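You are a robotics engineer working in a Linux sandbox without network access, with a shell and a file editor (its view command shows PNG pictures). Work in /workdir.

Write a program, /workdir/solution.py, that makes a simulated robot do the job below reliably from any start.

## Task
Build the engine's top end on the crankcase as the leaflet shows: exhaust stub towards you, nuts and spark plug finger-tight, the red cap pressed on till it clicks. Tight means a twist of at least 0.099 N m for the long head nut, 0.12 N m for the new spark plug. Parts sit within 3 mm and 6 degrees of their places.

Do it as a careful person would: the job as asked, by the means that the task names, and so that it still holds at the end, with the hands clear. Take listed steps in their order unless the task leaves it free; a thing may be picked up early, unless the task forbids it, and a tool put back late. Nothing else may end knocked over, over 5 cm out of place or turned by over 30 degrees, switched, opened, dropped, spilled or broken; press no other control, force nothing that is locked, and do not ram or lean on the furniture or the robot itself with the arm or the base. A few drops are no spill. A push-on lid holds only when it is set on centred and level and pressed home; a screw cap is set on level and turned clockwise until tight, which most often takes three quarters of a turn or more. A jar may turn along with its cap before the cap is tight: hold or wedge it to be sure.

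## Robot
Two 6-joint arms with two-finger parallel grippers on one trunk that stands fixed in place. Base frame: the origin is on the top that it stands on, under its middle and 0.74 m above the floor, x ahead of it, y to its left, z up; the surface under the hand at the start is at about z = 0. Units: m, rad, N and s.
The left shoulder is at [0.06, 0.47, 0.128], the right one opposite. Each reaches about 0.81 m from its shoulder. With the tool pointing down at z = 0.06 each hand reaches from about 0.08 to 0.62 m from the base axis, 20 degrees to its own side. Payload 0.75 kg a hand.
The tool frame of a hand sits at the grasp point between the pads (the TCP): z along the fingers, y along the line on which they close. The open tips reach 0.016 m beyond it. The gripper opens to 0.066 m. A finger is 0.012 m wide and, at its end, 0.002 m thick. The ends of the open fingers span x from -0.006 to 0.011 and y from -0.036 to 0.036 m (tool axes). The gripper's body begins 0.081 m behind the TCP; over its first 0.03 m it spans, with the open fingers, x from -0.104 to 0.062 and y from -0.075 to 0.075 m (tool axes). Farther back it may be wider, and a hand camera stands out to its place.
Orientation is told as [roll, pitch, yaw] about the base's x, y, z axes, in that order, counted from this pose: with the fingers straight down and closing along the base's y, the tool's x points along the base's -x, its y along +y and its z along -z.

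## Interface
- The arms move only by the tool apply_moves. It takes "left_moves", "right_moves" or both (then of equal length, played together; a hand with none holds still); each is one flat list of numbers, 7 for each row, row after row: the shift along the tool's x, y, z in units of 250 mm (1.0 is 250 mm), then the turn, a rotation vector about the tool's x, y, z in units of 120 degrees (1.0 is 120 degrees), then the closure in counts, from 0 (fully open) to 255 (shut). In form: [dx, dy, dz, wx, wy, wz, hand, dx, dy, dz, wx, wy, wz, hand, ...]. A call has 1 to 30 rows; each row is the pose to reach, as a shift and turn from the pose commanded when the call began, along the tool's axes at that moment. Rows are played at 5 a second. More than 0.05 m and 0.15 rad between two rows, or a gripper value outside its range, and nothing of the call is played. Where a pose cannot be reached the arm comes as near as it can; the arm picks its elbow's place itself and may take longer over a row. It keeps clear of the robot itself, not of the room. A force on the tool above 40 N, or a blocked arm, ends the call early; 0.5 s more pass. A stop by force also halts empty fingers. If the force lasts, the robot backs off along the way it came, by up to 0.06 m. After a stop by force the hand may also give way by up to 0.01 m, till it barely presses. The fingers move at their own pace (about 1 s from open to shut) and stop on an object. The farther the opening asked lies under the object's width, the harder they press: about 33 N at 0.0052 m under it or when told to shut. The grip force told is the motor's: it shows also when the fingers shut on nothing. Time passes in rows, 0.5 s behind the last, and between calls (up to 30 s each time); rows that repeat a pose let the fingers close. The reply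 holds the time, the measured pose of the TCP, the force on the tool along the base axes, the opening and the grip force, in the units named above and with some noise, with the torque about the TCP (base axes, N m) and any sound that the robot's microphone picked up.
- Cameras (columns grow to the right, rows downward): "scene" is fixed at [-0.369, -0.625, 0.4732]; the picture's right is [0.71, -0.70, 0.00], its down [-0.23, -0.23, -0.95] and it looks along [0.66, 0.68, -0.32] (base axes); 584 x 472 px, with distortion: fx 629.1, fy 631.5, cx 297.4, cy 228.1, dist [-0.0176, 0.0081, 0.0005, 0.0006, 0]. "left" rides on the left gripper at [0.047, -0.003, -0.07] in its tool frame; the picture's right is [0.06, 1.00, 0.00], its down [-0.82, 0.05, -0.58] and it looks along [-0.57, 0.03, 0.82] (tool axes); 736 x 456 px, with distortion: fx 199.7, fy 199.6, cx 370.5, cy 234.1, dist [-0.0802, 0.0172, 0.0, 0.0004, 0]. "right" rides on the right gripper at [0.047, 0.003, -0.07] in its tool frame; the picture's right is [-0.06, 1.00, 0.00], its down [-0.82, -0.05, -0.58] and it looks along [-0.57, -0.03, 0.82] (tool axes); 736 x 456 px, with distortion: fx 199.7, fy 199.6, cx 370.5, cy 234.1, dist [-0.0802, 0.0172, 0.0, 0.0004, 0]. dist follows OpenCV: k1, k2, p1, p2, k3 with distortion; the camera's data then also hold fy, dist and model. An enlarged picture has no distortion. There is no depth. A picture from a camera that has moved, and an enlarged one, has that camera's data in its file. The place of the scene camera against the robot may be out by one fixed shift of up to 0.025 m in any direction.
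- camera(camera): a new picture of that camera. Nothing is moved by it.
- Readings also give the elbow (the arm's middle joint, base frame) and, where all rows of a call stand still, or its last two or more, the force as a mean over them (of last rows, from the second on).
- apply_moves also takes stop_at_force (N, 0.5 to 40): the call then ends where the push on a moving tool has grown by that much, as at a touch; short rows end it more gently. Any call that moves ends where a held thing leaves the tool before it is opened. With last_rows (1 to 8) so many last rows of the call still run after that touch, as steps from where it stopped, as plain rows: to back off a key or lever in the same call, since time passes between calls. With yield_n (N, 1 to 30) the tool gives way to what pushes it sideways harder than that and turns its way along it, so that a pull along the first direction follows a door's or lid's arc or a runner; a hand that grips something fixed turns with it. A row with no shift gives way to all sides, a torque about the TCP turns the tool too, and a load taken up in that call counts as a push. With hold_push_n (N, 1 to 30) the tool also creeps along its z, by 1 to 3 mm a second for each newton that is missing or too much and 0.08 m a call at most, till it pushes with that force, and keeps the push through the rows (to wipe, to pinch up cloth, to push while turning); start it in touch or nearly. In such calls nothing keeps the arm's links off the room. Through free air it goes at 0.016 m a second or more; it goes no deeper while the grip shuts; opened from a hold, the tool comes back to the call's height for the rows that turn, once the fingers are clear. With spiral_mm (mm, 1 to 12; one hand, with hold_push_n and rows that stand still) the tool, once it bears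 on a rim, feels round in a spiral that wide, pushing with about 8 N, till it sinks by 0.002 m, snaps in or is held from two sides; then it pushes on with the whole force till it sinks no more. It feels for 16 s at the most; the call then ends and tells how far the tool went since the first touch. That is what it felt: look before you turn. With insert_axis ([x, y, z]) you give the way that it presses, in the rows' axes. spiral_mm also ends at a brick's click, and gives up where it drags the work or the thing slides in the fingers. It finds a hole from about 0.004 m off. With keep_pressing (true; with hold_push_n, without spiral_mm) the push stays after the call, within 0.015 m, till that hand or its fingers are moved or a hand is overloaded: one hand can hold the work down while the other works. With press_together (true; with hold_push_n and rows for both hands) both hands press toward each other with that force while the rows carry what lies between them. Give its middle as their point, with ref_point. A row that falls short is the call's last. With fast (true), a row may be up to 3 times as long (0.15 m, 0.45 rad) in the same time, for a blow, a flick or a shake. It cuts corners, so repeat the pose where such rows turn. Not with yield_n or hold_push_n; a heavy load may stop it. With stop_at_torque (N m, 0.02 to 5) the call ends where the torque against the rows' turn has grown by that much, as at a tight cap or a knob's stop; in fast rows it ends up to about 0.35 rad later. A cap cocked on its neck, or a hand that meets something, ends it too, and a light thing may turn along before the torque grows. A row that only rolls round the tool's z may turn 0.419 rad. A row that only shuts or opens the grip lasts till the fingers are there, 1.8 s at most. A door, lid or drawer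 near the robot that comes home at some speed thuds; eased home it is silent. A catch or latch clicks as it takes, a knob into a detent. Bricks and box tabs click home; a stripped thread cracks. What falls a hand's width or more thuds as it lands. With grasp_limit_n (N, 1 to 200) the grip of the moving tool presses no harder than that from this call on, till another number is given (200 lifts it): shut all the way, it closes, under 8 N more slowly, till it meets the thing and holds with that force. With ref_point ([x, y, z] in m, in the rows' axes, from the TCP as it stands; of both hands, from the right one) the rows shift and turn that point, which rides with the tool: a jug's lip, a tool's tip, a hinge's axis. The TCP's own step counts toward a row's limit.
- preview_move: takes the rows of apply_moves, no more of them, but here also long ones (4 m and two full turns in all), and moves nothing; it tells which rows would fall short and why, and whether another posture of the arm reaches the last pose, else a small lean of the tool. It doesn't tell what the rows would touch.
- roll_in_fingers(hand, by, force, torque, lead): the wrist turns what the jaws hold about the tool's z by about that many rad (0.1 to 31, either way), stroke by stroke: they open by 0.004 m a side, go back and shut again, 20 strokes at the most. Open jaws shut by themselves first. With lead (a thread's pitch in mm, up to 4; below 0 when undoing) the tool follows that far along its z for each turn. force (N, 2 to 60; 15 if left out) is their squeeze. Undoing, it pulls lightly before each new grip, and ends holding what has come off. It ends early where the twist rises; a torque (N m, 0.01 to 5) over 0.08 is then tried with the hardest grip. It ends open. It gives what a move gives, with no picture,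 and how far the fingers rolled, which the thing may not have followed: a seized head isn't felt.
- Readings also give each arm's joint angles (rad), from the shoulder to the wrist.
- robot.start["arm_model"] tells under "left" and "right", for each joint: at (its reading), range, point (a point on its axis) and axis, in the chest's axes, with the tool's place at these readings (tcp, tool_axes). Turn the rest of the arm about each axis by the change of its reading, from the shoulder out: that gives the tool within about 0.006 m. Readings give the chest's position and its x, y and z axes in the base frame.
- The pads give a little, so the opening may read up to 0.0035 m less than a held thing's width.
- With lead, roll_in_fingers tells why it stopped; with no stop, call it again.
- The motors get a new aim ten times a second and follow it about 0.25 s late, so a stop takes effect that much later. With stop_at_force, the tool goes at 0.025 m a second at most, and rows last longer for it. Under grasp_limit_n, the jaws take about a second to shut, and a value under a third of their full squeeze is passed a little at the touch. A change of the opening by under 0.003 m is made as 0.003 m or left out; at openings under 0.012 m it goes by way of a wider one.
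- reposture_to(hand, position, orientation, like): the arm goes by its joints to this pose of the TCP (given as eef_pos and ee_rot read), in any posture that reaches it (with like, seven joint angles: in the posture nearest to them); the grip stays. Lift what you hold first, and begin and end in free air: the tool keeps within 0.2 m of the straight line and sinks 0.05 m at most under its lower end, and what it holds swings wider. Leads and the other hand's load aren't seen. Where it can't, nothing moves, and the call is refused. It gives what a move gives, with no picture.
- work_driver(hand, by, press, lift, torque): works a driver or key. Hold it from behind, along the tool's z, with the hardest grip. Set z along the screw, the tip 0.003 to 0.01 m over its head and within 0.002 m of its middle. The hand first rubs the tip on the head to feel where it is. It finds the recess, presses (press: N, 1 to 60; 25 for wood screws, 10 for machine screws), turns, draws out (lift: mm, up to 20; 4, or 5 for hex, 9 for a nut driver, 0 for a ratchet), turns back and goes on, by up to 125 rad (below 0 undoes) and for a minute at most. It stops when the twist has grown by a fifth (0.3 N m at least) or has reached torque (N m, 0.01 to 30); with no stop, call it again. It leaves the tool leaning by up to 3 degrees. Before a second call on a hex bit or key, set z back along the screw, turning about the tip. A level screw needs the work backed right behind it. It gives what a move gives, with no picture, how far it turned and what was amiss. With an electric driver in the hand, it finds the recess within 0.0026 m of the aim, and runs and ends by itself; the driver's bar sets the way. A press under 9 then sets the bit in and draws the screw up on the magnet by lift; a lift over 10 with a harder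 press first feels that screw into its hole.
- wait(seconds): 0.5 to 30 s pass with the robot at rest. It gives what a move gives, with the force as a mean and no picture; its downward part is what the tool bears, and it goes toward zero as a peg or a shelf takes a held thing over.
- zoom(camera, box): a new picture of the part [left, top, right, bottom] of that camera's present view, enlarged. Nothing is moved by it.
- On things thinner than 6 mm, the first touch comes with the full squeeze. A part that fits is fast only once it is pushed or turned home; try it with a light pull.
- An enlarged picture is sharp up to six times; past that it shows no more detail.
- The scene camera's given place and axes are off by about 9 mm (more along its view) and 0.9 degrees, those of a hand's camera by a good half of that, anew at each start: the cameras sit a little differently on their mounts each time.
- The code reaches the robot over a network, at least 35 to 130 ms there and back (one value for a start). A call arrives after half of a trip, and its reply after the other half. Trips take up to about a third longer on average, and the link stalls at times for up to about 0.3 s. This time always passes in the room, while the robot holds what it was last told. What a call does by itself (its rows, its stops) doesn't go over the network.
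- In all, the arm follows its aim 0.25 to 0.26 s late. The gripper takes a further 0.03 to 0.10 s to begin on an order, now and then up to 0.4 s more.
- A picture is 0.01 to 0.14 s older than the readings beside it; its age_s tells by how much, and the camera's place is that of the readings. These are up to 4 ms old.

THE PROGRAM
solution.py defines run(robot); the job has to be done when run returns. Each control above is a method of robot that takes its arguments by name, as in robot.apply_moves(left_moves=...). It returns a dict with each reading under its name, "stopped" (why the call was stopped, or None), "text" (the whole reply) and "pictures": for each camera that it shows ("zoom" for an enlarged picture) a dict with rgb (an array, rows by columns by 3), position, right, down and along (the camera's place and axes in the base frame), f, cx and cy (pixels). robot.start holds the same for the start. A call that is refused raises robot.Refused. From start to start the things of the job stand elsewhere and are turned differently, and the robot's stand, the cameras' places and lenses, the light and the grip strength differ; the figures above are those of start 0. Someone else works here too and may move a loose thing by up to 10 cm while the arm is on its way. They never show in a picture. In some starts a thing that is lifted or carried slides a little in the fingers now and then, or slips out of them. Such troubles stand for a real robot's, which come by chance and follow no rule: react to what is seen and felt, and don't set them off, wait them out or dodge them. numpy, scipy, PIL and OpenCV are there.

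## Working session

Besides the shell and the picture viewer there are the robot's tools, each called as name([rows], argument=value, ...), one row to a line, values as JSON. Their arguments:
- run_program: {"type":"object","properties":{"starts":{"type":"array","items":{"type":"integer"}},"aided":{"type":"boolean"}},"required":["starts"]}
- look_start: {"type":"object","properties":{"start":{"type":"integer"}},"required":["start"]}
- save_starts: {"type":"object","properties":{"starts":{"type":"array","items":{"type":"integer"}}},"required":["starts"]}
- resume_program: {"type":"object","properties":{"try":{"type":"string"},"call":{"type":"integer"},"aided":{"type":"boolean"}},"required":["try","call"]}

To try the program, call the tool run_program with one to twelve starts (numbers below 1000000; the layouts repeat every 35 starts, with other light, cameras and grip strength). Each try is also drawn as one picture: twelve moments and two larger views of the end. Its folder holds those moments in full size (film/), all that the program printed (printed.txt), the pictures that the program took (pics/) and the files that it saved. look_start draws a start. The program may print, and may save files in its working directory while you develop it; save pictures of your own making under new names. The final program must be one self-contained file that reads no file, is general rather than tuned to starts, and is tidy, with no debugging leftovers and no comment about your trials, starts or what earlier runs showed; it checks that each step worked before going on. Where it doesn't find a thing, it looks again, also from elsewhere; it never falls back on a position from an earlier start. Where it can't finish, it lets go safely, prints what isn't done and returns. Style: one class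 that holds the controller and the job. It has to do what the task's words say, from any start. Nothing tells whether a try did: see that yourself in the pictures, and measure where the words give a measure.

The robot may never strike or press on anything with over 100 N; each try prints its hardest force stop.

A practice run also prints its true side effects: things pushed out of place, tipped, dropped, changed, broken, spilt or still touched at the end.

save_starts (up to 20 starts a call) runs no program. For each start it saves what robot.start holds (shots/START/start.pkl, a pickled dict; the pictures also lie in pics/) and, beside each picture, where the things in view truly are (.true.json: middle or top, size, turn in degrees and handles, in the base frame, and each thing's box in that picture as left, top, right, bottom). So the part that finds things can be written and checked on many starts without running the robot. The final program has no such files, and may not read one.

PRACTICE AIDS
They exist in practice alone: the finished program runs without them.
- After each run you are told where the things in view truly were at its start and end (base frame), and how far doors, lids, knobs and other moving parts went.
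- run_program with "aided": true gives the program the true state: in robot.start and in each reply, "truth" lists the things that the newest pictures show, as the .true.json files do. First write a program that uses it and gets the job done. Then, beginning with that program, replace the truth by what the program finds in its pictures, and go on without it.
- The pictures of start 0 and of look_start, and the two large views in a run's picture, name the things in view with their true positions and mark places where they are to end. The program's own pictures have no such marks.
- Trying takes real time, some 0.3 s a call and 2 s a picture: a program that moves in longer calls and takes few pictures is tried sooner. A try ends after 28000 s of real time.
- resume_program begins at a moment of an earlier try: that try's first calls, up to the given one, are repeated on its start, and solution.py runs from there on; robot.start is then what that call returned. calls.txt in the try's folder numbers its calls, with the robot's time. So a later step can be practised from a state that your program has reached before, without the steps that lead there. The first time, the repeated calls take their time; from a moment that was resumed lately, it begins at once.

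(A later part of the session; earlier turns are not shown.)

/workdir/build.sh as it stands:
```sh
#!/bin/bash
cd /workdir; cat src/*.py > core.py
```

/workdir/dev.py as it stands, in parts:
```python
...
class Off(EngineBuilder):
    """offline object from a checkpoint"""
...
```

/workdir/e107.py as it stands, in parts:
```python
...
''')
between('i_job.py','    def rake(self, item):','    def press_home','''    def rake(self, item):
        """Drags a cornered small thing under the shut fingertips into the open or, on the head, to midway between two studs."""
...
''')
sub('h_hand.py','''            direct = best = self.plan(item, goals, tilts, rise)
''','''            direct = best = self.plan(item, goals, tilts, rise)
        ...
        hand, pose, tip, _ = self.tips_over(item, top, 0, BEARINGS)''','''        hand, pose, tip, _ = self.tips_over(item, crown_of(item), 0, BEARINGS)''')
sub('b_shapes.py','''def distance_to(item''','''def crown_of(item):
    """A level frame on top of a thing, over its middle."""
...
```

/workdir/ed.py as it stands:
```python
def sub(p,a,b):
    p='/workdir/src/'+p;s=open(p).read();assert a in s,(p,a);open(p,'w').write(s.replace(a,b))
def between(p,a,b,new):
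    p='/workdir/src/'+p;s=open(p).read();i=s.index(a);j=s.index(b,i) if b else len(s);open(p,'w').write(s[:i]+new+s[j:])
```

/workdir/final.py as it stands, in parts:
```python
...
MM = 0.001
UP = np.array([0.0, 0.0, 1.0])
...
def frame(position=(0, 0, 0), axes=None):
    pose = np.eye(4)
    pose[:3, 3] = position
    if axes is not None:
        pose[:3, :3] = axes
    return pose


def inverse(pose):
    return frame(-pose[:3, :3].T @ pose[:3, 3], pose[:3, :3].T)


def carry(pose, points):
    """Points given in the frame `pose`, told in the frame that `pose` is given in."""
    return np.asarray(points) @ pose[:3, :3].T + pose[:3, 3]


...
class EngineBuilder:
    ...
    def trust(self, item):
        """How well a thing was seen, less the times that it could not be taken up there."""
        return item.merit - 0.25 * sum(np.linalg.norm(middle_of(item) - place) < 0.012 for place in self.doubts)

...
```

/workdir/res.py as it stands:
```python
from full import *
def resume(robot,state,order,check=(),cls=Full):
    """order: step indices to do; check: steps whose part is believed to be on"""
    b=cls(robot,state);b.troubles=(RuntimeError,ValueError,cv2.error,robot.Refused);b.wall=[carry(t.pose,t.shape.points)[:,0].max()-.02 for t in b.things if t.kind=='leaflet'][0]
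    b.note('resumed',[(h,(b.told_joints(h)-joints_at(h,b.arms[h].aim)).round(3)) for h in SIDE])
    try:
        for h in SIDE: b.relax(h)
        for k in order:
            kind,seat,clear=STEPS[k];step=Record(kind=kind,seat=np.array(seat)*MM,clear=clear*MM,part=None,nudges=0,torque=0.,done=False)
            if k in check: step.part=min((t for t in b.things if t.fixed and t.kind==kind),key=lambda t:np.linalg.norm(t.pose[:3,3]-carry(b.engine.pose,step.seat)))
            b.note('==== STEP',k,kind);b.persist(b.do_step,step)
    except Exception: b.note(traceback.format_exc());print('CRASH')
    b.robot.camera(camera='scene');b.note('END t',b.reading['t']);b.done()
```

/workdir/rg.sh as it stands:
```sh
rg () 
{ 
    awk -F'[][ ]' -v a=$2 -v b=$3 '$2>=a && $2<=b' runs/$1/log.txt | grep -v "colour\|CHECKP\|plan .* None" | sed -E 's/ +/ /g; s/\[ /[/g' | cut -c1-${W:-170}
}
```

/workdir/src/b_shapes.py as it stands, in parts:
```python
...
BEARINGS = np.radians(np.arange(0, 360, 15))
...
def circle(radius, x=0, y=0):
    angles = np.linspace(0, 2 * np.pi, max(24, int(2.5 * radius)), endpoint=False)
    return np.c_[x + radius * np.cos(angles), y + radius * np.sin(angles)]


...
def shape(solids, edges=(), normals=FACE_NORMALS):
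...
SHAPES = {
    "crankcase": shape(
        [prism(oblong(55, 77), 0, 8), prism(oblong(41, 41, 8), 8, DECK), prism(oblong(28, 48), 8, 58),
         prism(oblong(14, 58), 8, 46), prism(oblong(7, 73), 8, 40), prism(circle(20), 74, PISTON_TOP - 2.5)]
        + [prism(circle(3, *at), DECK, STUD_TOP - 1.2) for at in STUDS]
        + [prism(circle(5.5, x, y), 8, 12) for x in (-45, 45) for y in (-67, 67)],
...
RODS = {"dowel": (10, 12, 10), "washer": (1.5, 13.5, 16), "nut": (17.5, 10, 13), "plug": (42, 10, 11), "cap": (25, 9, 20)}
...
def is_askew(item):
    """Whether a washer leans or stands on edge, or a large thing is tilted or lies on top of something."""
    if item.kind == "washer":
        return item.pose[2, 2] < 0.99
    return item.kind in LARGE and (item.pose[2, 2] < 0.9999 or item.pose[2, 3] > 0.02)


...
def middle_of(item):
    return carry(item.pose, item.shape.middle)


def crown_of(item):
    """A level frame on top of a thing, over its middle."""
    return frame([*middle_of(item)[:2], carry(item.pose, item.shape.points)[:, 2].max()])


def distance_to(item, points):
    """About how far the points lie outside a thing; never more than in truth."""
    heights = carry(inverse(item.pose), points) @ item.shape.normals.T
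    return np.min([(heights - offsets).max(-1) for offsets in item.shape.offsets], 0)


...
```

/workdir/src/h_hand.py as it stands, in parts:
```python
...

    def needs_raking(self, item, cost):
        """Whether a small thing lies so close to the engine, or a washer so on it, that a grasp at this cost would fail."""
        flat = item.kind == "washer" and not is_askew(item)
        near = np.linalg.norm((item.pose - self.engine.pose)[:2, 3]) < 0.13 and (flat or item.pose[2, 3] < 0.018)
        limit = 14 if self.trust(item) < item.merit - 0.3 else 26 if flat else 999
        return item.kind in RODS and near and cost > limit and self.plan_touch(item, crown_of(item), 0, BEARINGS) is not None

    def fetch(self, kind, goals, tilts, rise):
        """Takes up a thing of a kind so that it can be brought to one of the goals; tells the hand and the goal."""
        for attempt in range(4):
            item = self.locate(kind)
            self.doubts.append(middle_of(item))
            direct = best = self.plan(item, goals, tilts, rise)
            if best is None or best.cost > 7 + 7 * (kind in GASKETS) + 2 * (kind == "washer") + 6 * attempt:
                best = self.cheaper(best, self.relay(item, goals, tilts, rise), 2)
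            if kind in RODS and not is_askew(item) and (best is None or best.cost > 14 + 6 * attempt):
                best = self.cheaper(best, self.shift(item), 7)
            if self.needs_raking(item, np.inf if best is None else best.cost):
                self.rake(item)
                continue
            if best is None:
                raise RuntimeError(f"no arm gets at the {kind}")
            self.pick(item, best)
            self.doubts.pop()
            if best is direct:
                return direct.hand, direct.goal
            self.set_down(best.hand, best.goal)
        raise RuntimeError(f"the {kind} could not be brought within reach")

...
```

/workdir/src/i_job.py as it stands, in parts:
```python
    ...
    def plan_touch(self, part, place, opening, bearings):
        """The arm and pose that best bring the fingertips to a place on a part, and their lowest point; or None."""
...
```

```bash
cd /workdir && source rg.sh && W=140 rg 049_start241 0 99999 | grep -v "settled\|perch\|found\|lowered\|brass\|plan \|board\|yellow\|TRY\|studs\|look washer\|examine washer \[0.[01]" | head -60
```

```text
[536 p0] resumed [('left', array([1.353, -1.065, 0.966, -0.57 , 0.249, 1.332])), ('right', array([1.35 , 1.043, -0.84 , -0.857, -0.063, -1.4
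[538 p0] ==== STEP 8 washer
[581 p20] examine washer [0.83, 0.83] True [0.2809 -0.0513 0.1593]
[581 p20] touch washer right 4.8 -0.64
[581 p20] touch washer right 4.8 -0.64
[585 p21] rake [0.012 -0.007 -0. ] 0.01869363921926171
[588 p21] pressed 3 [-0.6 -0.1 -1.6] [3.5, 2.7, 8.1] 
[594 p22] examine washer [0.86, 0.86] True [0.2895 -0.0579 0.1591]
[594 p22] touch washer right 2.7 -1.0
[594 p22] touch washer right 2.7 -1.0
[598 p23] rake [0.003 -0.001 -0. ] 0.017828591061126713
[601 p23] pressed 3 [-0.8 0.2 0. ] [2.8, 5.2, 12.2] 
[607 p24] examine washer [0.73, 0.73, -0.05, -0.0, -0.03, -0.04, -0.03, -0.03, 0.73] True [0.2531 0.1071 0.0015]
[618 p26] pressed 3 [0.7 -1.1 1.3] [1.1, -2.7, 14.8] 
[620 p27] closed 0.0144 [-1.3 1. -0.6 -1. -5.3 4.3]
[644 p34] over seat washer True -0.5
[644 p34] ==== STEP 9 washer
[648 p35] examine washer [0.77, 0.77, -0.08, -0.0, -0.0, 0.0, -0.03, -0.12, 0.77] True [0.5068 -0.0527 0.0015]
[660 p38] closed 0.0137 [0.6 0.3 0.9 -3.9 1. 0.5]
[690 p46] over seat washer True -0.3
[690 p46] ==== STEP 10 washer
[694 p47] examine washer [0.77, 0.77, -0.3, 0.11, 0.21, 0.07, 0.14, 0.11, 0.77] True [0.3044 0.0366 0.0094]
[702 p49] TROUBLE the left hand is blocked 
[710 p50] examine washer [0.84, 0.84] True [0.293 -0.058 0.1591]
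[710 p50] touch washer right 2.8 -1.0
[710 p50] touch washer right 2.8 -1.0
[715 p51] rake [-0. -0. -0.] 0.017973931111059518
[718 p51] pressed 3 [0.4 -0.9 0.5] [3.9, 3.3, 12.2] 
[766 p71] examine washer [0.68, 0.7, 0.59, 0.25, 0.22, 0.05, 0.05, -0.01, 0.7] True [0.3041 0.0376 0.0094]
[773 p73] TROUBLE the left hand is blocked 
[830 p97] examine washer [0.67, 0.67, 0.56, 0.26, 0.19, 0.13, 0.11, 0.09, 0.67] True [0.3046 0.0374 0.0093]
[838 p99] TROUBLE the left hand is blocked 
[845 p100] examine washer [0.74, 0.74, 0.5, -0.03, 0.03, 0.05, 0.02, 0.01, 0.74] True [0.3043 0.0368 0.0094]
[849 p101] stopped left stopped in row 25 (left hand): the force on the tool passed its limit at 51 N (the readings are from after the stop)
[850 p101] TROUBLE the left arm was stopped on its way 
[857 p102] examine washer [0.84, 0.84] True [0.2931 -0.0575 0.1598]
[857 p102] touch washer right 2.5 -1.0
[857 p102] touch washer right 2.5 -1.0
[862 p103] rake [-0. -0.001 -0. ] 0.02141197593739281
[865 p103] pressed 3 [0. -0.6 -0.5] [-3.8, -6.8, 5.2] 
[872 p104] examine washer [0.68, 0.68, -0.3, 0.08, 0.05, 0.09, 0.1, -0.05, 0.68] True [0.3041 0.037 0.0092]
[876 p105] stopped left stopped in row 27 (left hand): the force on the tool passed its limit at 52 N (the readings are from after the stop)
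[877 p105] TROUBLE the left arm was stopped on its way 
[886 p106] examine washer [0.49, 0.49] True [0.2925 -0.0578 0.1588]
[886 p106] touch washer right 19.4 -1.0
[886 p106] touch washer right 19.4 -1.0
[890 p107] rake [0. -0.001 -0. ] 0.0005740560982457855
[893 p107] pressed 3 [-1.2 0.4 -0.2] [7.2, 13.7, 19.9] 
[900 p108] examine washer [0.66, 0.66, -0.3, 0.14, 0.09, 0.02, 0.12, 0.13, 0.66] True [0.3043 0.0372 0.0095]
[908 p110] TROUBLE the left hand is blocked 
[917 p111] examine washer [0.41, 0.41] True [0.2918 -0.0573 0.1588]
[917 p111] touch washer right 19.3 -1.0
[917 p111] touch washer right 19.3 -1.0
[921 p112] rake [0.001 -0.001 -0. ] 0.00041069059615660456
[925 p112] pressed 3 [-0.1 -0.1 0.7] [2.2, 1.7, 13.0] 
[932 p113] examine washer [0.63, 0.63, -0.3, 0.17, 0.22, 0.06, 0.09, 0.09, 0.63] True [0.304 0.0371 0.0095]
[936 p114] stopped left stopped in row 24 (left hand): the force on the tool passed its limit at 46 N (the readings are from after the stop)
[937 p114] TROUBLE the left arm was stopped on its way 
[939 p114] stopped left stopped in row 2 (left hand): the held thing left the tool; the commanded pose is now the measured one
[940 p114] TROUBLE the left arm was stopped on its way 
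```

```bash
cd /workdir && cat > e108.py <<'EOF'
from ed import *
between('b_shapes.py','def crown_of(item):','def distance_to(item','')
between('h_hand.py','    def needs_raking(self','    def fetch(self','''    def crown(self, item):
        """A level frame on top of a small thing: over its middle or, on a washer, where the ring has the most room."""
        top = np.array([*middle_of(item)[:2], carry(item.pose, item.shape.points)[:, 2].max()])
        spots = top + np.pad(circle(5 * MM * (item.kind == "washer")), ((0, 0), (0, 1)))
        room = np.min([distance_to(other, spots + 12 * MM * UP) for other in self.things if other is not item], 0)
        return frame(spots[room.argmax()] if room.min() < 3 * MM else top)

    def needs_raking(self, item, cost):
        """Whether a small thing lies so close to the engine, or a washer so near a stud, that a grasp at this cost would fail."""
        x, y, z = np.abs(carry(inverse(self.engine.pose), middle_of(item))) / MM
        flat = item.kind == "washer" and not is_askew(item)
        cornered = item.kind in RODS and np.hypot(x, y) < 130 if z < 25 else flat and x > 4.5 and 150 < z < 165
        limit = 14 if self.trust(item) < item.merit - 0.3 else 26 if flat else 999
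        return cornered and cost > limit and self.plan_touch(item, self.crown(item), 0, BEARINGS) is not None

''')
sub('i_job.py','crown_of(item)','self.crown(item)')
EOF
PYTHONPATH=. python e108.py && ./build.sh && python strip.py && cat > an101.py <<'EOF'
from dev import *
b=Off('049_start241','t14');b.note=lambda *a:print(*a) if a[0]=='touch' else None
for t in b.things:
    if t.kind in SHAPES: t.shape=SHAPES[t.kind]
for w in [t for t in b.things if t.kind=='washer' and not t.fixed]:
    print(middle_of(w),b.crown(w)[:3,3],b.needs_raking(w,40))
EOF
python an101.py
```

```text
lines 2430 longest 132 classes ['EngineBuilder']
unknown set()
unknown attrs set()
[ 0.2952 -0.0573  0.1591] [ 0.2952 -0.0573  0.1606] False
touch washer left 4.6 -0.64
[0.3038 0.037  0.0092] [0.3086 0.0383 0.0107] True
```

```bash
cd /workdir && ls && wc -l src/*.py final.py && cat solution.py | head -40 && cat full.py
```

```text
__pycache__
agg.py
an1.py
an10.py
an100.py
an101.py
an11.py
an12.py
an13.py
an14.py
an15.py
an16.py
an17.py
an18.py
an19.py
an2.py
an20.py
an21.py
an22.py
an23.py
an24.py
an25.py
an26.py
an27.py
an28.py
an29.py
an3.py
an30.py
an31.py
an32.py
an33.py
an34.py
an35.py
an36.py
an37.py
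an38.py
an4.py
an40.py
an41.py
an42.py
an43.py
an44.py
an45.py
an46.py
an47.py
an48.py
an49.py
an5.py
an50.py
an51.py
an52.py
an53.py
an54.py
an55.py
an56.py
an57.py
an58.py
an59.py
an6.py
an60.py
an61.py
an62.py
an63.py
an64.py
an65.py
an66.py
an7.py
an70.py
an71.py
an72.py
an73.py
an74.py
an75.py
an76.py
an77.py
an78.py
an79.py
an8.py
an80.py
an81.py
an82.py
an83.py
an84.py
an85.py
an86.py
an87.py
an88.py
an89.py
an9.py
an90.py
an91.py
an92.py
an93.py
an94.py
an95.py
an96.py
an97.py
an98.py
an99.py
ba.py
backup
build.sh
cal.py
core.py
dev.py
dlib.py
drop.py
e1.py
e10.py
e100.py
e101.py
e102.py
e103.py
e104.py
e105.py
e106.py
e107.py
e108.py
e11.py
e12.py
e13.py
e2.py
e3.py
e4.py
e5.py
e6.py
e7.py
e8.py
e9.py
e90.py
e91.py
e92.py
e93.py
e94.py
e95.py
e96.py
e97.py
e98.py
ed.py
exp.py
fin.py
final.py
full.py
judge.py
lay.py
lg.sh
mkcases.py
mont.py
ms.py
off.py
pics
rep.py
res.py
rg.sh
runs
sfm.py
sh.py
shots
solution.py
src
start0
strip.py
t0.py
tr.py
v
   156 src/a_head.py
   254 src/b_shapes.py
   169 src/c_arm.py
   153 src/d_calib.py
    81 src/e_sight.py
   557 src/f_chart.py
   246 src/g_move.py
   382 src/h_hand.py
   478 src/i_job.py
  2430 final.py
  4906 total
import sys, os, re
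sys.path.insert(0, '/workdir')
from res import resume
def run(robot):
    S=int(re.search(r'start(\d+)',os.getcwd()).group(1))
    resume(robot,'/workdir/runs/036_start%d/state_t10.pkl'%S,(8,9,10,11))
from dev import *
import resource
class Full(Dev):
    LIMIT=12000
    def get_ready(s):
        super().get_ready();s.checkpoint('ready')
    def do_step(s,step):
        s.nstep=getattr(s,'nstep',0)+1;s.step=step
        s.note('TRY',step.kind,'t',s.reading['t'],'real',round(time.time()-s.t0),'cpu',round(time.process_time()))
        s.checkpoint('t%d'%s.nstep)
        if time.time()-s.t0>s.LIMIT: raise RuntimeError('time')
        super().do_step(step)
def whole(robot):
    b=Full(robot)
    try: b.build()
    except Exception: b.note(traceback.format_exc());print('CRASH')
    b.robot.camera(camera='scene');b.note('END t',b.reading['t'],'real',round(time.time()-b.t0),'cpu',round(time.process_time()),'rss',resource.getrusage(0).ru_maxrss//1024);b.done()
```

```bash
cd /workdir && cat src/a_head.py | sed -n 1,156p
```

```text
"""Builds the top end of a two-stroke engine on its crankcase with two arms."""
from types import SimpleNamespace as Record

import cv2
import numpy as np
import scipy.sparse.linalg
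from scipy import sparse
from scipy.spatial.transform import Rotation

MM = 0.001
UP = np.array([0.0, 0.0, 1.0])
POINT_DOWN = np.diag([-1.0, 1.0, -1.0])
SIDE = {"left": 1.0, "right": -1.0}
BENCH_AREA = (-0.06, 0.68, -0.50, 0.60)
STEEL_TINT = np.array([0.21, 0.14])
WOOD_TINT = np.array([0.45, -0.23])
OTHER = {"left": "right", "right": "left"}

# The arm: link lengths, joint ranges and the slack that friction leaves in each joint.
UPPER_ARM = np.array([0.06, 0.0, 0.3])
FOREARM = 0.3
HAND = 0.2
JOINT_LOW = np.array([-3.0, -1.75, 0.42, -2.95, 0.2, -2.97])
JOINT_HIGH = np.array([3.0, 1.18, 3.0, 2.95, 2.16, 2.97])
JOINT_BAND = np.array([[-4, -2, -15, -4.5, -7, -5], [3.5, 10, 7, 3.5, 6, 6]]) * MM
JOINT_BAND_BY_OUTREACH = np.array([[0, -0.092, 0, 0, 0, 0], [0, -0.035, 0, 0, 0, 0]])
JOINT_STIFFNESS = np.array([130, 263, 350, 68, 250, 20])
EASY_ELBOW = 0.85
STROKE = 2.8
WRIST_FRICTION = 0.08
FULL_OPENING = 0.066
TRAVEL_GAP = 0.012
FREE_AIR = 0.014
TRAVEL_FLOOR = 0.07
BRUSH = 0.002
# How far an arm may differ from its drawing: joint offsets, camera mount, sag, shift and tilt of its base.
ERROR_SPREAD = np.array([0.03] * 6 + [0.006] * 3 + [0.009] * 3 + [0.004] * 3 + [0.002] * 3 + [0.006] * 2)


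def unit(v):
    v = np.asarray(v, float)
    return v / np.maximum(np.linalg.norm(v, axis=-1, keepdims=True), 1e-12)


def turn(vector):
    return cv2.Rodrigues(np.asarray(vector, float))[0]


def turn_of(matrix):
    return Rotation.from_matrix(matrix).as_rotvec()


def about_y(angle):
    c, s = np.cos(angle), np.sin(angle)
    return np.array([[c, 0, s], [0, 1.0, 0], [-s, 0, c]])


def about_z(angle):
    c, s = np.cos(angle), np.sin(angle)
    return np.array([[c, -s, 0], [s, c, 0], [0, 0, 1.0]])


def frame(position=(0, 0, 0), axes=None):
    pose = np.eye(4)
    pose[:3, 3] = position
    if axes is not None:
        pose[:3, :3] = axes
    return pose


def inverse(pose):
    return frame(-pose[:3, :3].T @ pose[:3, 3], pose[:3, :3].T)


def carry(pose, points):
    """Points given in the frame `pose`, told in the frame that `pose` is given in."""
    return np.asarray(points) @ pose[:3, :3].T + pose[:3, 3]


def nudged(pose, step):
    """The pose shifted by step[:3] and turned about its own origin by step[3:], in outer axes."""
    return frame(pose[:3, 3] + step[:3], turn(step[3:]) @ pose[:3, :3])


def shifted(pose, shift):
    return frame(pose[:3, 3] + shift, pose[:3, :3])


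def levelled(pose):
    return frame(pose[:3, 3], about_z(np.arctan2(pose[1, 0], pose[0, 0])))


def step_between(start, end):
    return np.r_[end[:3, 3] - start[:3, 3], turn_of(end[:3, :3] @ start[:3, :3].T)]


def freedom(shifts, turns, axes=np.eye(3)):
    """How far a pose may be off, as columns of steps: millimetres along the axes, degrees about them."""
    return np.kron(np.eye(2), axes) * np.r_[np.array(shifts) * MM, np.radians(turns)]


def shoulder_of(hand):
    return np.array([0.06, 0.47 * SIDE[hand], 0.128])


def linkage(hand, q):
    """The tool's pose, the elbow and the wrist at the joint angles q."""
    upper = about_z(q[0]) @ about_y(q[1])
    elbow = shoulder_of(hand) + upper @ UPPER_ARM
    fore = upper @ about_y(q[2])
    wrist = elbow + fore[:, 2] * FOREARM
    axes = fore @ about_z(q[3]) @ about_y(q[4]) @ about_z(q[5])
    return frame(wrist + axes[:, 2] * HAND, axes), elbow, wrist


def tool_at(hand, q):
    return linkage(hand, q)[0]


def joints_at(hand, pose):
    """Joint angles for a tool pose, elbow up; beyond reach, the arm is stretched towards it."""
    w = pose[:3, 3] - pose[:3, 2] * HAND - shoulder_of(hand)
    upper, crook = np.linalg.norm(UPPER_ARM), np.arctan2(UPPER_ARM[0], UPPER_ARM[2])
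    bend = np.arccos(np.clip((w @ w - upper ** 2 - FOREARM ** 2) / (2 * upper * FOREARM), -1, 1))
    heading = np.arctan2(w[1], w[0])
    lean = (np.arctan2(np.hypot(w[0], w[1]), w[2]) - crook
            - np.arctan2(FOREARM * np.sin(bend), upper + FOREARM * np.cos(bend)))
    rest = (about_z(heading) @ about_y(lean + bend + crook)).T @ pose[:3, :3]
    return np.array([heading, lean, bend + crook, np.arctan2(rest[1, 2], rest[0, 2]),
                     np.arccos(np.clip(rest[2, 2], -1, 1)), np.arctan2(rest[2, 1], -rest[2, 0])])


def project(picture, points):
    """Pixels at which points of the base frame show in a picture."""
    local = (points - picture.pose[:3, 3]) @ picture.pose[:3, :3]
    depth = np.maximum(local[..., 2], 1e-3)
    u, v = local[..., 0] / depth, local[..., 1] / depth
    if picture.dist is not None:
        k1, k2, p1, p2, _ = picture.dist
        r2 = np.minimum(u * u + v * v, 1e3)
        radial = 1 + k1 * r2 + k2 * r2 * r2
        u, v = (u * radial + 2 * p1 * u * v + p2 * (r2 + 2 * u * u),
                v * radial + p1 * (r2 + 2 * v * v) + 2 * p2 * u * v)
    return np.stack([u * picture.fx + picture.cx, v * picture.fy + picture.cy], -1)


def sample(image, pixels, border=cv2.BORDER_CONSTANT):
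    pixels = np.clip(pixels, -1e4, 1e4).astype(np.float32)
    return cv2.remap(image, pixels[..., 0], pixels[..., 1], cv2.INTER_LINEAR, borderMode=border)


def peak_offset(before, peak, after):
    """Where between three samples a parabola through them peaks."""
    return 0.5 * (before - after) / np.minimum(before - 2 * peak + after, -1e-9)
```

```bash
cd /workdir && cat src/h_hand.py
```

```text
    # ---- choosing grasps ----

    @staticmethod
    def grasp_at(place, azimuth, tilt, depth, width, cost=0.0, ahead=3, spin=0.0):
        """The tool's pose in a thing's frame that has the place between the pads, so many millimetres beyond the TCP."""
        pose = frame(np.array(place) * MM, about_z(azimuth) @ about_y(np.radians(tilt)) @ POINT_DOWN @ about_z(spin))
        return Record(pose=pose @ frame([-ahead * MM, 0, -depth * MM]), width=width * MM, opening=(width + 11) * MM, cost=cost)

    def grasps_for(self, item, tilts):
        quarters = np.arange(4) * np.pi / 2
        if item.kind in (*GASKETS, "barrel"):
            radius, height, width = (30, 62, 21.5) if item.kind == "barrel" else (29.5, 1, 17)
            depths = {8: 0} if item.kind == "barrel" else {9.5: 0, 13: 2.5, 15.5: 4}
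            return [self.grasp_at(about_z(a) @ [radius, 0, height], a + b, tilt, depth, width, abs(tilt) / 30 + cost)
                    for a in quarters for b in quarters[1::2] for tilt in tilts for depth, cost in depths.items()]
        if item.kind == "head":
            return [self.grasp_at([0, 0, 25], a, tilt, 10, 31, abs(tilt) / 30) for a in quarters[::2] for tilt in tilts]
        station, depth, width = RODS[item.kind]
        if is_upright(item) and item.kind in HEXAGONS:
            station, depth, width = HEXAGONS[item.kind]
            return [self.grasp_at([0, 0, station], a, tilt, depth, width, abs(tilt) / 30, 0)
                    for a in BEARINGS[::4] for tilt in tilts]
        if is_askew(item):
            top = np.arctan2(item.pose[2, 1], item.pose[2, 0])
            return [self.grasp_at([0, 0, station], top + np.pi * (tilt < 0), tilt, depth + less, width,
                                  abs(tilt) / 30 + less + abs(aside), 3 + aside)
                    for tilt in SLANTS for less in (0, 1) for aside in (0, -2, 2)]
        if is_upright(item):
            depths = {depth - 3.5: 0, depth: 2, depth + 1.6: 4.5} if item.kind == "washer" else {depth: 0}
            return [self.grasp_at([0, 0, station], a, tilt, depth, width, abs(tilt) / 30 + cost)
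                    for a in BEARINGS for tilt in tilts for depth, cost in depths.items()]
        top = np.arctan2(item.pose[2, 1], item.pose[2, 0])
        holds = [(station, width + 2 * (item.kind == "nut"), 0)]
        if item.kind == "plug" and 90 in tilts:
            holds += [(55, 11, 2), (18, 20.5, 1)]
        grasps = [self.grasp_at([0, 0, station], top + roll + np.pi * (tilt < 0), tilt, depth + less, width,
                                cost + 4 * abs(roll) + less / 3)
                  for station, width, cost in holds for roll in (0, -0.25, 0.25) for less in (0, 2)
                  for tilt in tilts if abs(tilt) > 30]
        if 90 in tilts and item.kind != "plug":
            length = 2 * item.shape.middle[2] / MM
            grasps += [self.grasp_at([0, 0, length / 2], top + roll, 90, depth + less, length, 1 + abs(roll) + less / 3, spin=spin)
                       for roll in (0, -0.25, 0.25, -0.5, 0.5, -0.75, 0.75) for less in (0, 2) for spin in quarters[1::2]]
        return grasps

    def strain(self, hand, pose, opening, skip, rise=0.0):
        """How awkward a pose is for an arm that has to come down to it upright; infinite where it cannot."""
        q = self.reach(hand, pose) if pose[2, 2] < -0.5 else None
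        above = None if q is None else self.reach_leaning(hand, shifted(pose, rise * UP), 0.04)
        if above is None:
            return np.inf
        gaps = self.gaps(hand, q, opening, skip=skip)
        if gaps.min() < -BRUSH:
            return np.inf
        ends = np.minimum(above - JOINT_LOW, JOINT_HIGH - above)
        failures = sum(other == hand and np.abs(q - joints).max() < 0.3 for other, joints in self.failed)
        tightness = np.exp(-gaps / (4 * MM)).sum() * 3 + (gaps.min() < 0.3 * MM) * (8 - 4 * gaps.min() / MM)
        return tightness + np.exp(-ends / [0.1, 0.1, 0.2, 0.3, 0.08, 0.2]) @ [2, 2, 6, 2, 2, 2] + 4 * failures

    def handiness(self, item, tilts):
        """The least strain with which an arm gets hold of a thing."""
        options = [(grasp.cost + self.strain(hand, item.pose @ grasp.pose, grasp.opening, [item]), hand, grasp)
                   for hand in SIDE for grasp in self.grasps_for(item, tilts)]
        least = np.inf
        for cost, hand, grasp in sorted(options, key=lambda option: option[0]):
            if cost < least - 0.5:
                least = min(least, cost + self.squeeze(hand, item.pose @ grasp.pose, grasp.opening, [item]))
        return least

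    def attempt(self, hand, pose):
        """Notes the posture that is tried next, so that another is chosen where it fails."""
        self.trying = [(hand, self.joints_for(hand, pose))]

    def plan(self, item, goals, tilts, rise=0.0):
        """The best arm, grasp and goal for carrying a thing to one of the goals in one go, or None."""
        known, options, poses = {}, [], [item.pose]
        if item.kind in ("dowel", "nut", "washer") and item.pose[2, 2] < 0.3:
            poses.append(item.pose @ frame(item.shape.middle * 2, about_y(np.pi)))

        def strain(hand, pose, opening, rise):
            key = (hand, rise, (pose.round(4) + 0.0).tobytes())
            if key not in known:
                known[key] = self.strain(hand, pose, opening, [item], rise)
            return known[key]

        for hand in SIDE:
            for pose in poses:
                for grasp in self.grasps_for(thing(item.kind, pose), tilts):
                    cost = grasp.cost + strain(hand, pose @ grasp.pose, grasp.opening, 0.0)
                    if cost < np.inf:
                        options.append(Record(cost=cost, hand=hand, grasp=grasp, start=pose, goal=None))
        best = None
        for option in sorted(options, key=lambda option: option.cost):
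            if best is not None and option.cost > best.cost - 0.5:
                break
            costs = [strain(option.hand, goal @ option.grasp.pose, option.grasp.opening, rise) for goal in goals]
            option.cost, option.goal = option.cost + min(costs), goals[np.argmin(costs)]
            limit = np.inf if best is None else best.cost
            if option.cost < limit:
                down = [self.squeeze(option.hand, pose @ option.grasp.pose, option.grasp.opening, [item])
                        for pose in (option.start, option.goal)]
                option.cost += down[0]
                if option.cost < limit and down[1] < np.inf:
                    best = option
        self.note("plan", item.kind, best and (best.hand, round(best.cost, 2), len(known),
                  self.reach(best.hand, best.start @ best.grasp.pose).round(2), self.reach(best.hand, best.goal @ best.grasp.pose).round(2)))
        return best

    # ---- looking from the hand ----

    def show(self, picture, items):
        pass

    def near(self, item, picture):
        """The other things that may hide a part of this one in a picture."""
        eye, middle = picture.pose[:3, 3], middle_of(item)
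        others = []
        loads = [self.in_hand(hand) for hand, arm in self.arms.items() if arm.held is not None and arm.held is not item]
        for other in self.things + loads:
            share = np.clip((middle_of(other) - eye) @ (middle - eye) / np.sum((middle - eye) ** 2), 0, 1)
            aside = np.linalg.norm(eye + share * (middle - eye) - middle_of(other))
            if other is not item and aside < other.shape.radius + item.shape.radius:
                others.append(other)
        return others

    def look_at(self, hand, item, play, reach, drops=(0,), doubt=0.008):
        """Fits a thing to a close-up from where the hand is, trying it lower by each drop; tells the picture if it shows there."""
        picture = self.close_up(hand, carry(item.pose, item.shape.points), reach + 1 * MM)
        before, others, fits = item.pose, self.near(item, picture), []
        for drop in drops:
            item.pose = shifted(before, -drop * MM * UP)
            fits.append((self.fit(item, [picture], play, reach, others) - doubt * abs(drop), item.pose))
        item.support, item.pose = max(fits, key=lambda fit: fit[0])
        self.note("look", item.kind, [round(fit[0], 2) for fit in fits], (step_between(before @ frame(item.shape.middle), item.pose @ frame(item.shape.middle)) * 1e3).round(1))
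        self.show(picture, [item])
        if item.support < 0.2:
            item.pose = before
            return None
        return picture

    def in_hand(self, hand):
        """The held thing, put where the hand has it."""
        arm = self.arms[hand]
        arm.held.pose = self.tool(hand) @ arm.grip.pose
        return arm.held

    def holds(self, hand):
        return self.arms[hand].held is not None and self.opening(hand) > 0.55 * self.arms[hand].width

    def check_hold(self, hand):
        if self.arms[hand].held is not None and not self.holds(hand):
            raise RuntimeError(f"the {self.arms[hand].held.kind} slipped out of the fingers")

    def look_in_hand(self, hand):
        """Checks that the thing is still held, and sees how."""
        arm = self.arms[hand]
        self.check_hold(hand)
        item = self.in_hand(hand)
        axes = self.tool(hand)[:3, :3]
        if item.kind in RODS:
            level = unit(np.cross(UP, axes[:, 1]))
            play = freedom([0.35, 0.7, 1.5], [1.5, 4, 1.5], np.c_[level, axes[:, 1], np.cross(level, axes[:, 1])])
            self.look_at(hand, item, play, 3 * MM, (0, -3, 3, 6), 0.03)
        else:
            self.look_at(hand, item, freedom([1.5, 0.7, 1], [1.5, 4, 1.5], axes), 3 * MM, (0, -3, 3, 6))
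        arm.grip.pose = inverse(self.tool(hand)) @ item.pose

    def top_end(self):
        """The studs and the parts on them as one thing, with the edges that can be relied on."""
        solids, edges = [], []
        for item in [thing("studs", self.engine.pose)] + [item for item in self.things if item.fixed and item.kind in FITTINGS]:
            pose = inverse(self.engine.pose) @ item.pose
            if carry(pose, item.shape.points)[:, 2].max() > 0.135:
                solids += [carry(pose, solid) / MM for solid in item.shape.solids]
                if item.kind in ("studs", "head"):
                    own = item.shape.edges
                    edges.append(np.c_[carry(pose, own[:, :3]) / MM, own[:, 3:6] @ pose[:3, :3].T, own[:, 6] / MM])
        return thing("studs", self.engine.pose, shape(solids, edges))

    def sight_engine(self, hand, guess):
        """Where the engine stands as this arm sees it from where it is."""
        top = self.top_end()
        top.pose = guess
        picture = self.close_up(hand, carry(top.pose, top.shape.edges[:, :3]), 4 * MM)
        load = [self.in_hand(hand)] if self.arms[hand].held is not None else []
        support = self.fit(top, [picture], freedom([2, 2, 1], [0.2, 0.2, 0.7]), 4 * MM, load)
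        self.note("studs", round(support, 2), (step_between(guess @ frame([0, 0, .17]), top.pose @ frame([0, 0, .17])) * 1e3).round(1))
        self.show(picture, [top])
        return top.pose if support > 0.2 else guess

    # ---- taking up and setting down ----

    def pick(self, item, option):
        hand, grasp, arm = option.hand, option.grasp, self.arms[option.hand]
        item.pose = option.start
        way = item.pose[:3, 2] if item.kind in LARGE else UP

        def just_clear():
            pose = item.pose @ grasp.pose
            heights = (carry(item.pose, item.shape.points) - carry(pose, [0, 0, 16 * MM])) @ way
            return shifted(pose, way * (heights.max() + 6 * MM))

        self.attempt(hand, item.pose @ grasp.pose)
        self.set_opening(hand, grasp.opening)
        self.travel(hand, self.free_air_over(hand, just_clear())[-1])
        if not self.look_at(hand, item, self.play_of(item, 3), 7 * MM):
            raise RuntimeError(f"the {item.kind} is no longer where it was")
        self.glide(hand, just_clear())
        if not self.look_at(hand, item, self.play_of(item, 1.5), 4 * MM):
            raise RuntimeError(f"the {item.kind} is no longer where it was")
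        self.settle(hand, just_clear(), sideways=1.2 * MM, upwards=2.5 * MM, tilt=0.02, tries=3)
        self.glide(hand, shifted(item.pose @ grasp.pose, 1 * MM * way))
        self.settle(hand, item.pose @ grasp.pose, [0, 0, 10 * MM], sideways=0.7 * MM, upwards=0.7 * MM)
        if (item.pose @ grasp.pose @ [0, 0, 16 * MM, 1])[2] > carry(item.pose, item.shape.points)[:, 2].max() - 2.6 * MM:
            self.press(hand, shifted(item.pose @ grasp.pose, -2 * MM * UP), [0, 0, 16 * MM], 3)
        self.look_at(hand, item, self.play_of(item, 1), 2 * MM)
        grip = inverse(self.tool(hand)) @ item.pose
        self.set_opening(hand, 0)
        self.note("closed", self.opening(hand), (step_between(inverse(grasp.pose), grip) * 1e3).round(1))
        if not 0.68 * grasp.width < self.opening(hand) < grasp.width + 3 * MM:
            self.set_opening(hand, grasp.opening)
            raise RuntimeError(f"the fingers missed the {item.kind}")
        across = grip[:3, :3] @ grasp.pose[:3, 1]
        grip = frame(axes=turn(np.cross(across, [0, 1, 0]) * [1, 0, 1])) @ grip
        grip[1, 3] -= (grip @ grasp.pose)[1, 3]
        self.forget(item)
        for other in self.things:
            other.fixed |= other.kind == "holder" and np.linalg.norm(middle_of(other) - middle_of(item)) < 0.02
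        arm.held, arm.grip, arm.width = item, thing(item.kind, grip), grasp.width
        arm.origin = None if is_askew(item) or item.kind == "washer" else item.pose
        if self.fallen is not None and self.fallen.kind == item.kind:
            self.fallen = None
        self.rise(hand)

    def unwedge(self, hand):
        """Draws fingertips that cannot open, since they have slid in between the head's boss and its fins, out half open."""
        width, pose = self.arms[hand].width, self.tool(hand)
        for slack in (1.7, 1.0, 2.4, 1.4, 2.0):
            if self.opening(hand) > width + 5 * MM:
                return
            self.glide(hand, pose)
            self.set_opening(hand, width + slack * MM)
            self.glide(hand, shifted(pose, 7 * MM * UP))
            self.set_opening(hand, width + 9 * MM)

    def let_go(self, hand):
        arm = self.arms[hand]
        self.relax(hand)
        item = self.in_hand(hand)
        self.set_opening(hand, arm.width + 9 * MM)
        if item.kind == "head":
            self.unwedge(hand)
        self.things.append(item)
        arm.held = arm.grip = None
        return item

    def set_down(self, hand, goal):
        arm = self.arms[hand]
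        self.attempt(hand, goal @ inverse(arm.grip.pose))
        self.travel(hand, self.free_air_over(hand, goal @ inverse(arm.grip.pose))[-1])
        self.look_in_hand(hand)
        pose, foot = goal @ inverse(arm.grip.pose), arm.grip.pose[:3, 3]
        self.glide(hand, shifted(pose, 6 * MM * UP))
        self.settle(hand, shifted(pose, 4 * MM * UP), foot, sideways=3 * MM, upwards=1.5 * MM, tries=3)
        self.press(hand, shifted(pose, (self.tool(hand) - pose)[:3, 3] * [1, 1, 0]), foot, 1.5)
        item = self.let_go(hand)
        item.pose, item.merit = frame([*item.pose[:2, 3], goal[2, 3]], goal[:3, :3]), 2.0
        self.rise(hand)

    def put_back(self, hand):
        """Sets a held thing down where it was taken from or, if it would not rest well there, level on a free spot."""
        arm = self.arms[hand]
        goals = [arm.origin] if arm.origin is not None else [frame([*spot, 0], about_z(yaw))
                                                             for spot in self.free_spots(arm.held) for yaw in BEARINGS[::2]]
        strains = [self.strain(hand, shifted(goal, 8 * MM * UP) @ inverse(arm.grip.pose), arm.width, []) for goal in goals]
        self.set_down(hand, goals[np.argmin(strains)])

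    def free_spots(self, item):
        """Places on the bench with room for a thing, the roomy ones between the arms first."""
        spots = np.array([(x, y, 0.005) for x in np.arange(0.08, 0.45, 0.02) for y in np.arange(-0.3, 0.36, 0.02)])
        room = np.min([distance_to(other, spots) for other in self.things if other is not item], 0) - item.shape.radius
        merit = np.where(room > min(0.018, room.max() - 0.012), 3 * np.minimum(room, 0.06) - 0.5 * np.abs(spots[:, 1]), -np.inf)
        chosen = []
        while len(chosen) < 12 and merit.max() > -np.inf:
            chosen.append(spots[merit.argmax(), :2])
            merit[np.linalg.norm(spots[:, :2] - chosen[-1], axis=1) < 0.06] = -np.inf
        return chosen

    def relay(self, item, goals, tilts, rise):
        """The best way to set a thing down upright where an arm can take it on to the goals, or None."""
        options, drop = [], 6 * MM * (item.kind == "washer" and is_askew(item))
        for spot in self.free_spots(item):
            stands = turned_about(frame([*spot, drop], goals[0][:3, :3]), 24 if item.kind in RODS else len(goals))
            first = self.plan(item, stands, SLANTS)
            self.forget(item)
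            second = first and self.plan(thing(item.kind, first.goal), goals, tilts, rise)
            self.things.append(item)
            if second:
                first.cost += second.cost
                options.append(first)
            if len(options) >= 3 and min(option.cost for option in options) < 3 + len(options):
                break
        return min(options, key=lambda option: option.cost, default=None)

    def shift(self, item):
        """The best way to move a small thing, upright or lying as it is, to where it is easy to take, or None."""
        lying, options = not is_upright(item), []
        roll = lying * np.arctan2(item.pose[2, 1], -item.pose[2, 0])
        for spot in self.free_spots(item):
            if np.linalg.norm(spot - self.engine.pose[:2, 3]) > 0.19 and sum(map(bool, options)) < 3:
                self.forget(item)
                laid = [self.resting(item.kind, spot, yaw, lying, roll) for yaw in BEARINGS[::2]]
                goals = [other.pose for other in laid if not lying or self.handiness(other, (-45, 45)) < 4.5]
                self.things.append(item)
                options.append(goals and self.plan(item, goals, SLANTS_LYING if lying else SLANTS))
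        return min(filter(None, options), key=lambda option: option.cost, default=None)

    @staticmethod
    def cheaper(option, detour, surcharge):
        """The cheaper of two ways to take a thing, either of which may be None."""
        if detour is not None:
            detour.cost += surcharge
        return min(filter(None, [option, detour]), key=lambda way: way.cost, default=None)

    def crown(self, item):
        """A level frame on top of a small thing: over its middle or, on a washer, where the ring has the most room."""
        top = np.array([*middle_of(item)[:2], carry(item.pose, item.shape.points)[:, 2].max()])
        spots = top + np.pad(circle(5 * MM * (item.kind == "washer")), ((0, 0), (0, 1)))
        room = np.min([distance_to(other, spots + 12 * MM * UP) for other in self.things if other is not item], 0)
        return frame(spots[room.argmax()] if room.min() < 3 * MM else top)

    def needs_raking(self, item, cost):
        """Whether a small thing lies so close to the engine, or a washer so near a stud, that a grasp at this cost would fail."""
        x, y, z = np.abs(carry(inverse(self.engine.pose), middle_of(item))) / MM
        flat = item.kind == "washer" and not is_askew(item)
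        cornered = item.kind in RODS and np.hypot(x, y) < 130 if z < 25 else flat and x > 4.5 and 150 < z < 165
        limit = 14 if self.trust(item) < item.merit - 0.3 else 26 if flat else 999
        return cornered and cost > limit and self.plan_touch(item, self.crown(item), 0, BEARINGS) is not None

    def fetch(self, kind, goals, tilts, rise):
        """Takes up a thing of a kind so that it can be brought to one of the goals; tells the hand and the goal."""
        for attempt in range(4):
            item = self.locate(kind)
            self.doubts.append(middle_of(item))
            direct = best = self.plan(item, goals, tilts, rise)
            if best is None or best.cost > 7 + 7 * (kind in GASKETS) + 2 * (kind == "washer") + 6 * attempt:
                best = self.cheaper(best, self.relay(item, goals, tilts, rise), 2)
            if kind in RODS and not is_askew(item) and (best is None or best.cost > 14 + 6 * attempt):
                best = self.cheaper(best, self.shift(item), 7)
            if self.needs_raking(item, np.inf if best is None else best.cost):
                self.rake(item)
                continue
            if best is None:
                raise RuntimeError(f"no arm gets at the {kind}")
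            self.pick(item, best)
            self.doubts.pop()
            if best is direct:
                return direct.hand, direct.goal
            self.set_down(best.hand, best.goal)
        raise RuntimeError(f"the {kind} could not be brought within reach")

    def shut_in(self, item):
        """Whether the barrel and the head, once on the engine, would make a small thing much harder to get at."""
        tilts, before = SLANTS if is_upright(item) else SLANTS_LYING, self.things
        self.things = before + [thing(kind, self.engine.pose @ frame(np.array(seat) * MM))
                                for kind, seat, _ in STEPS if kind in ("barrel", "head")]
        later = self.handiness(item, tilts)
        self.things = before
        self.note("  shut in?", item.kind, round(later, 1), later > 6 and round(self.handiness(item, tilts), 1))
        return later > 6 and later > self.handiness(item, tilts) + 1.5

    def clear_corners(self):
        """Moves aside the small things that the engine would shut in as it grows."""
        for item in self.things[:]:
            near = np.linalg.norm((middle_of(item) - self.engine.pose[:3, 3])[:2]) < 0.18
            if item.kind in RODS and not item.fixed and near and self.trust(item) > item.merit - 0.6 and self.shut_in(item):
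                item = self.examine(item)
                option = item and self.shift(item)
                if option:
                    self.doubts.append(middle_of(item))
                    self.pick(item, option)
                    self.set_down(option.hand, option.goal)
```

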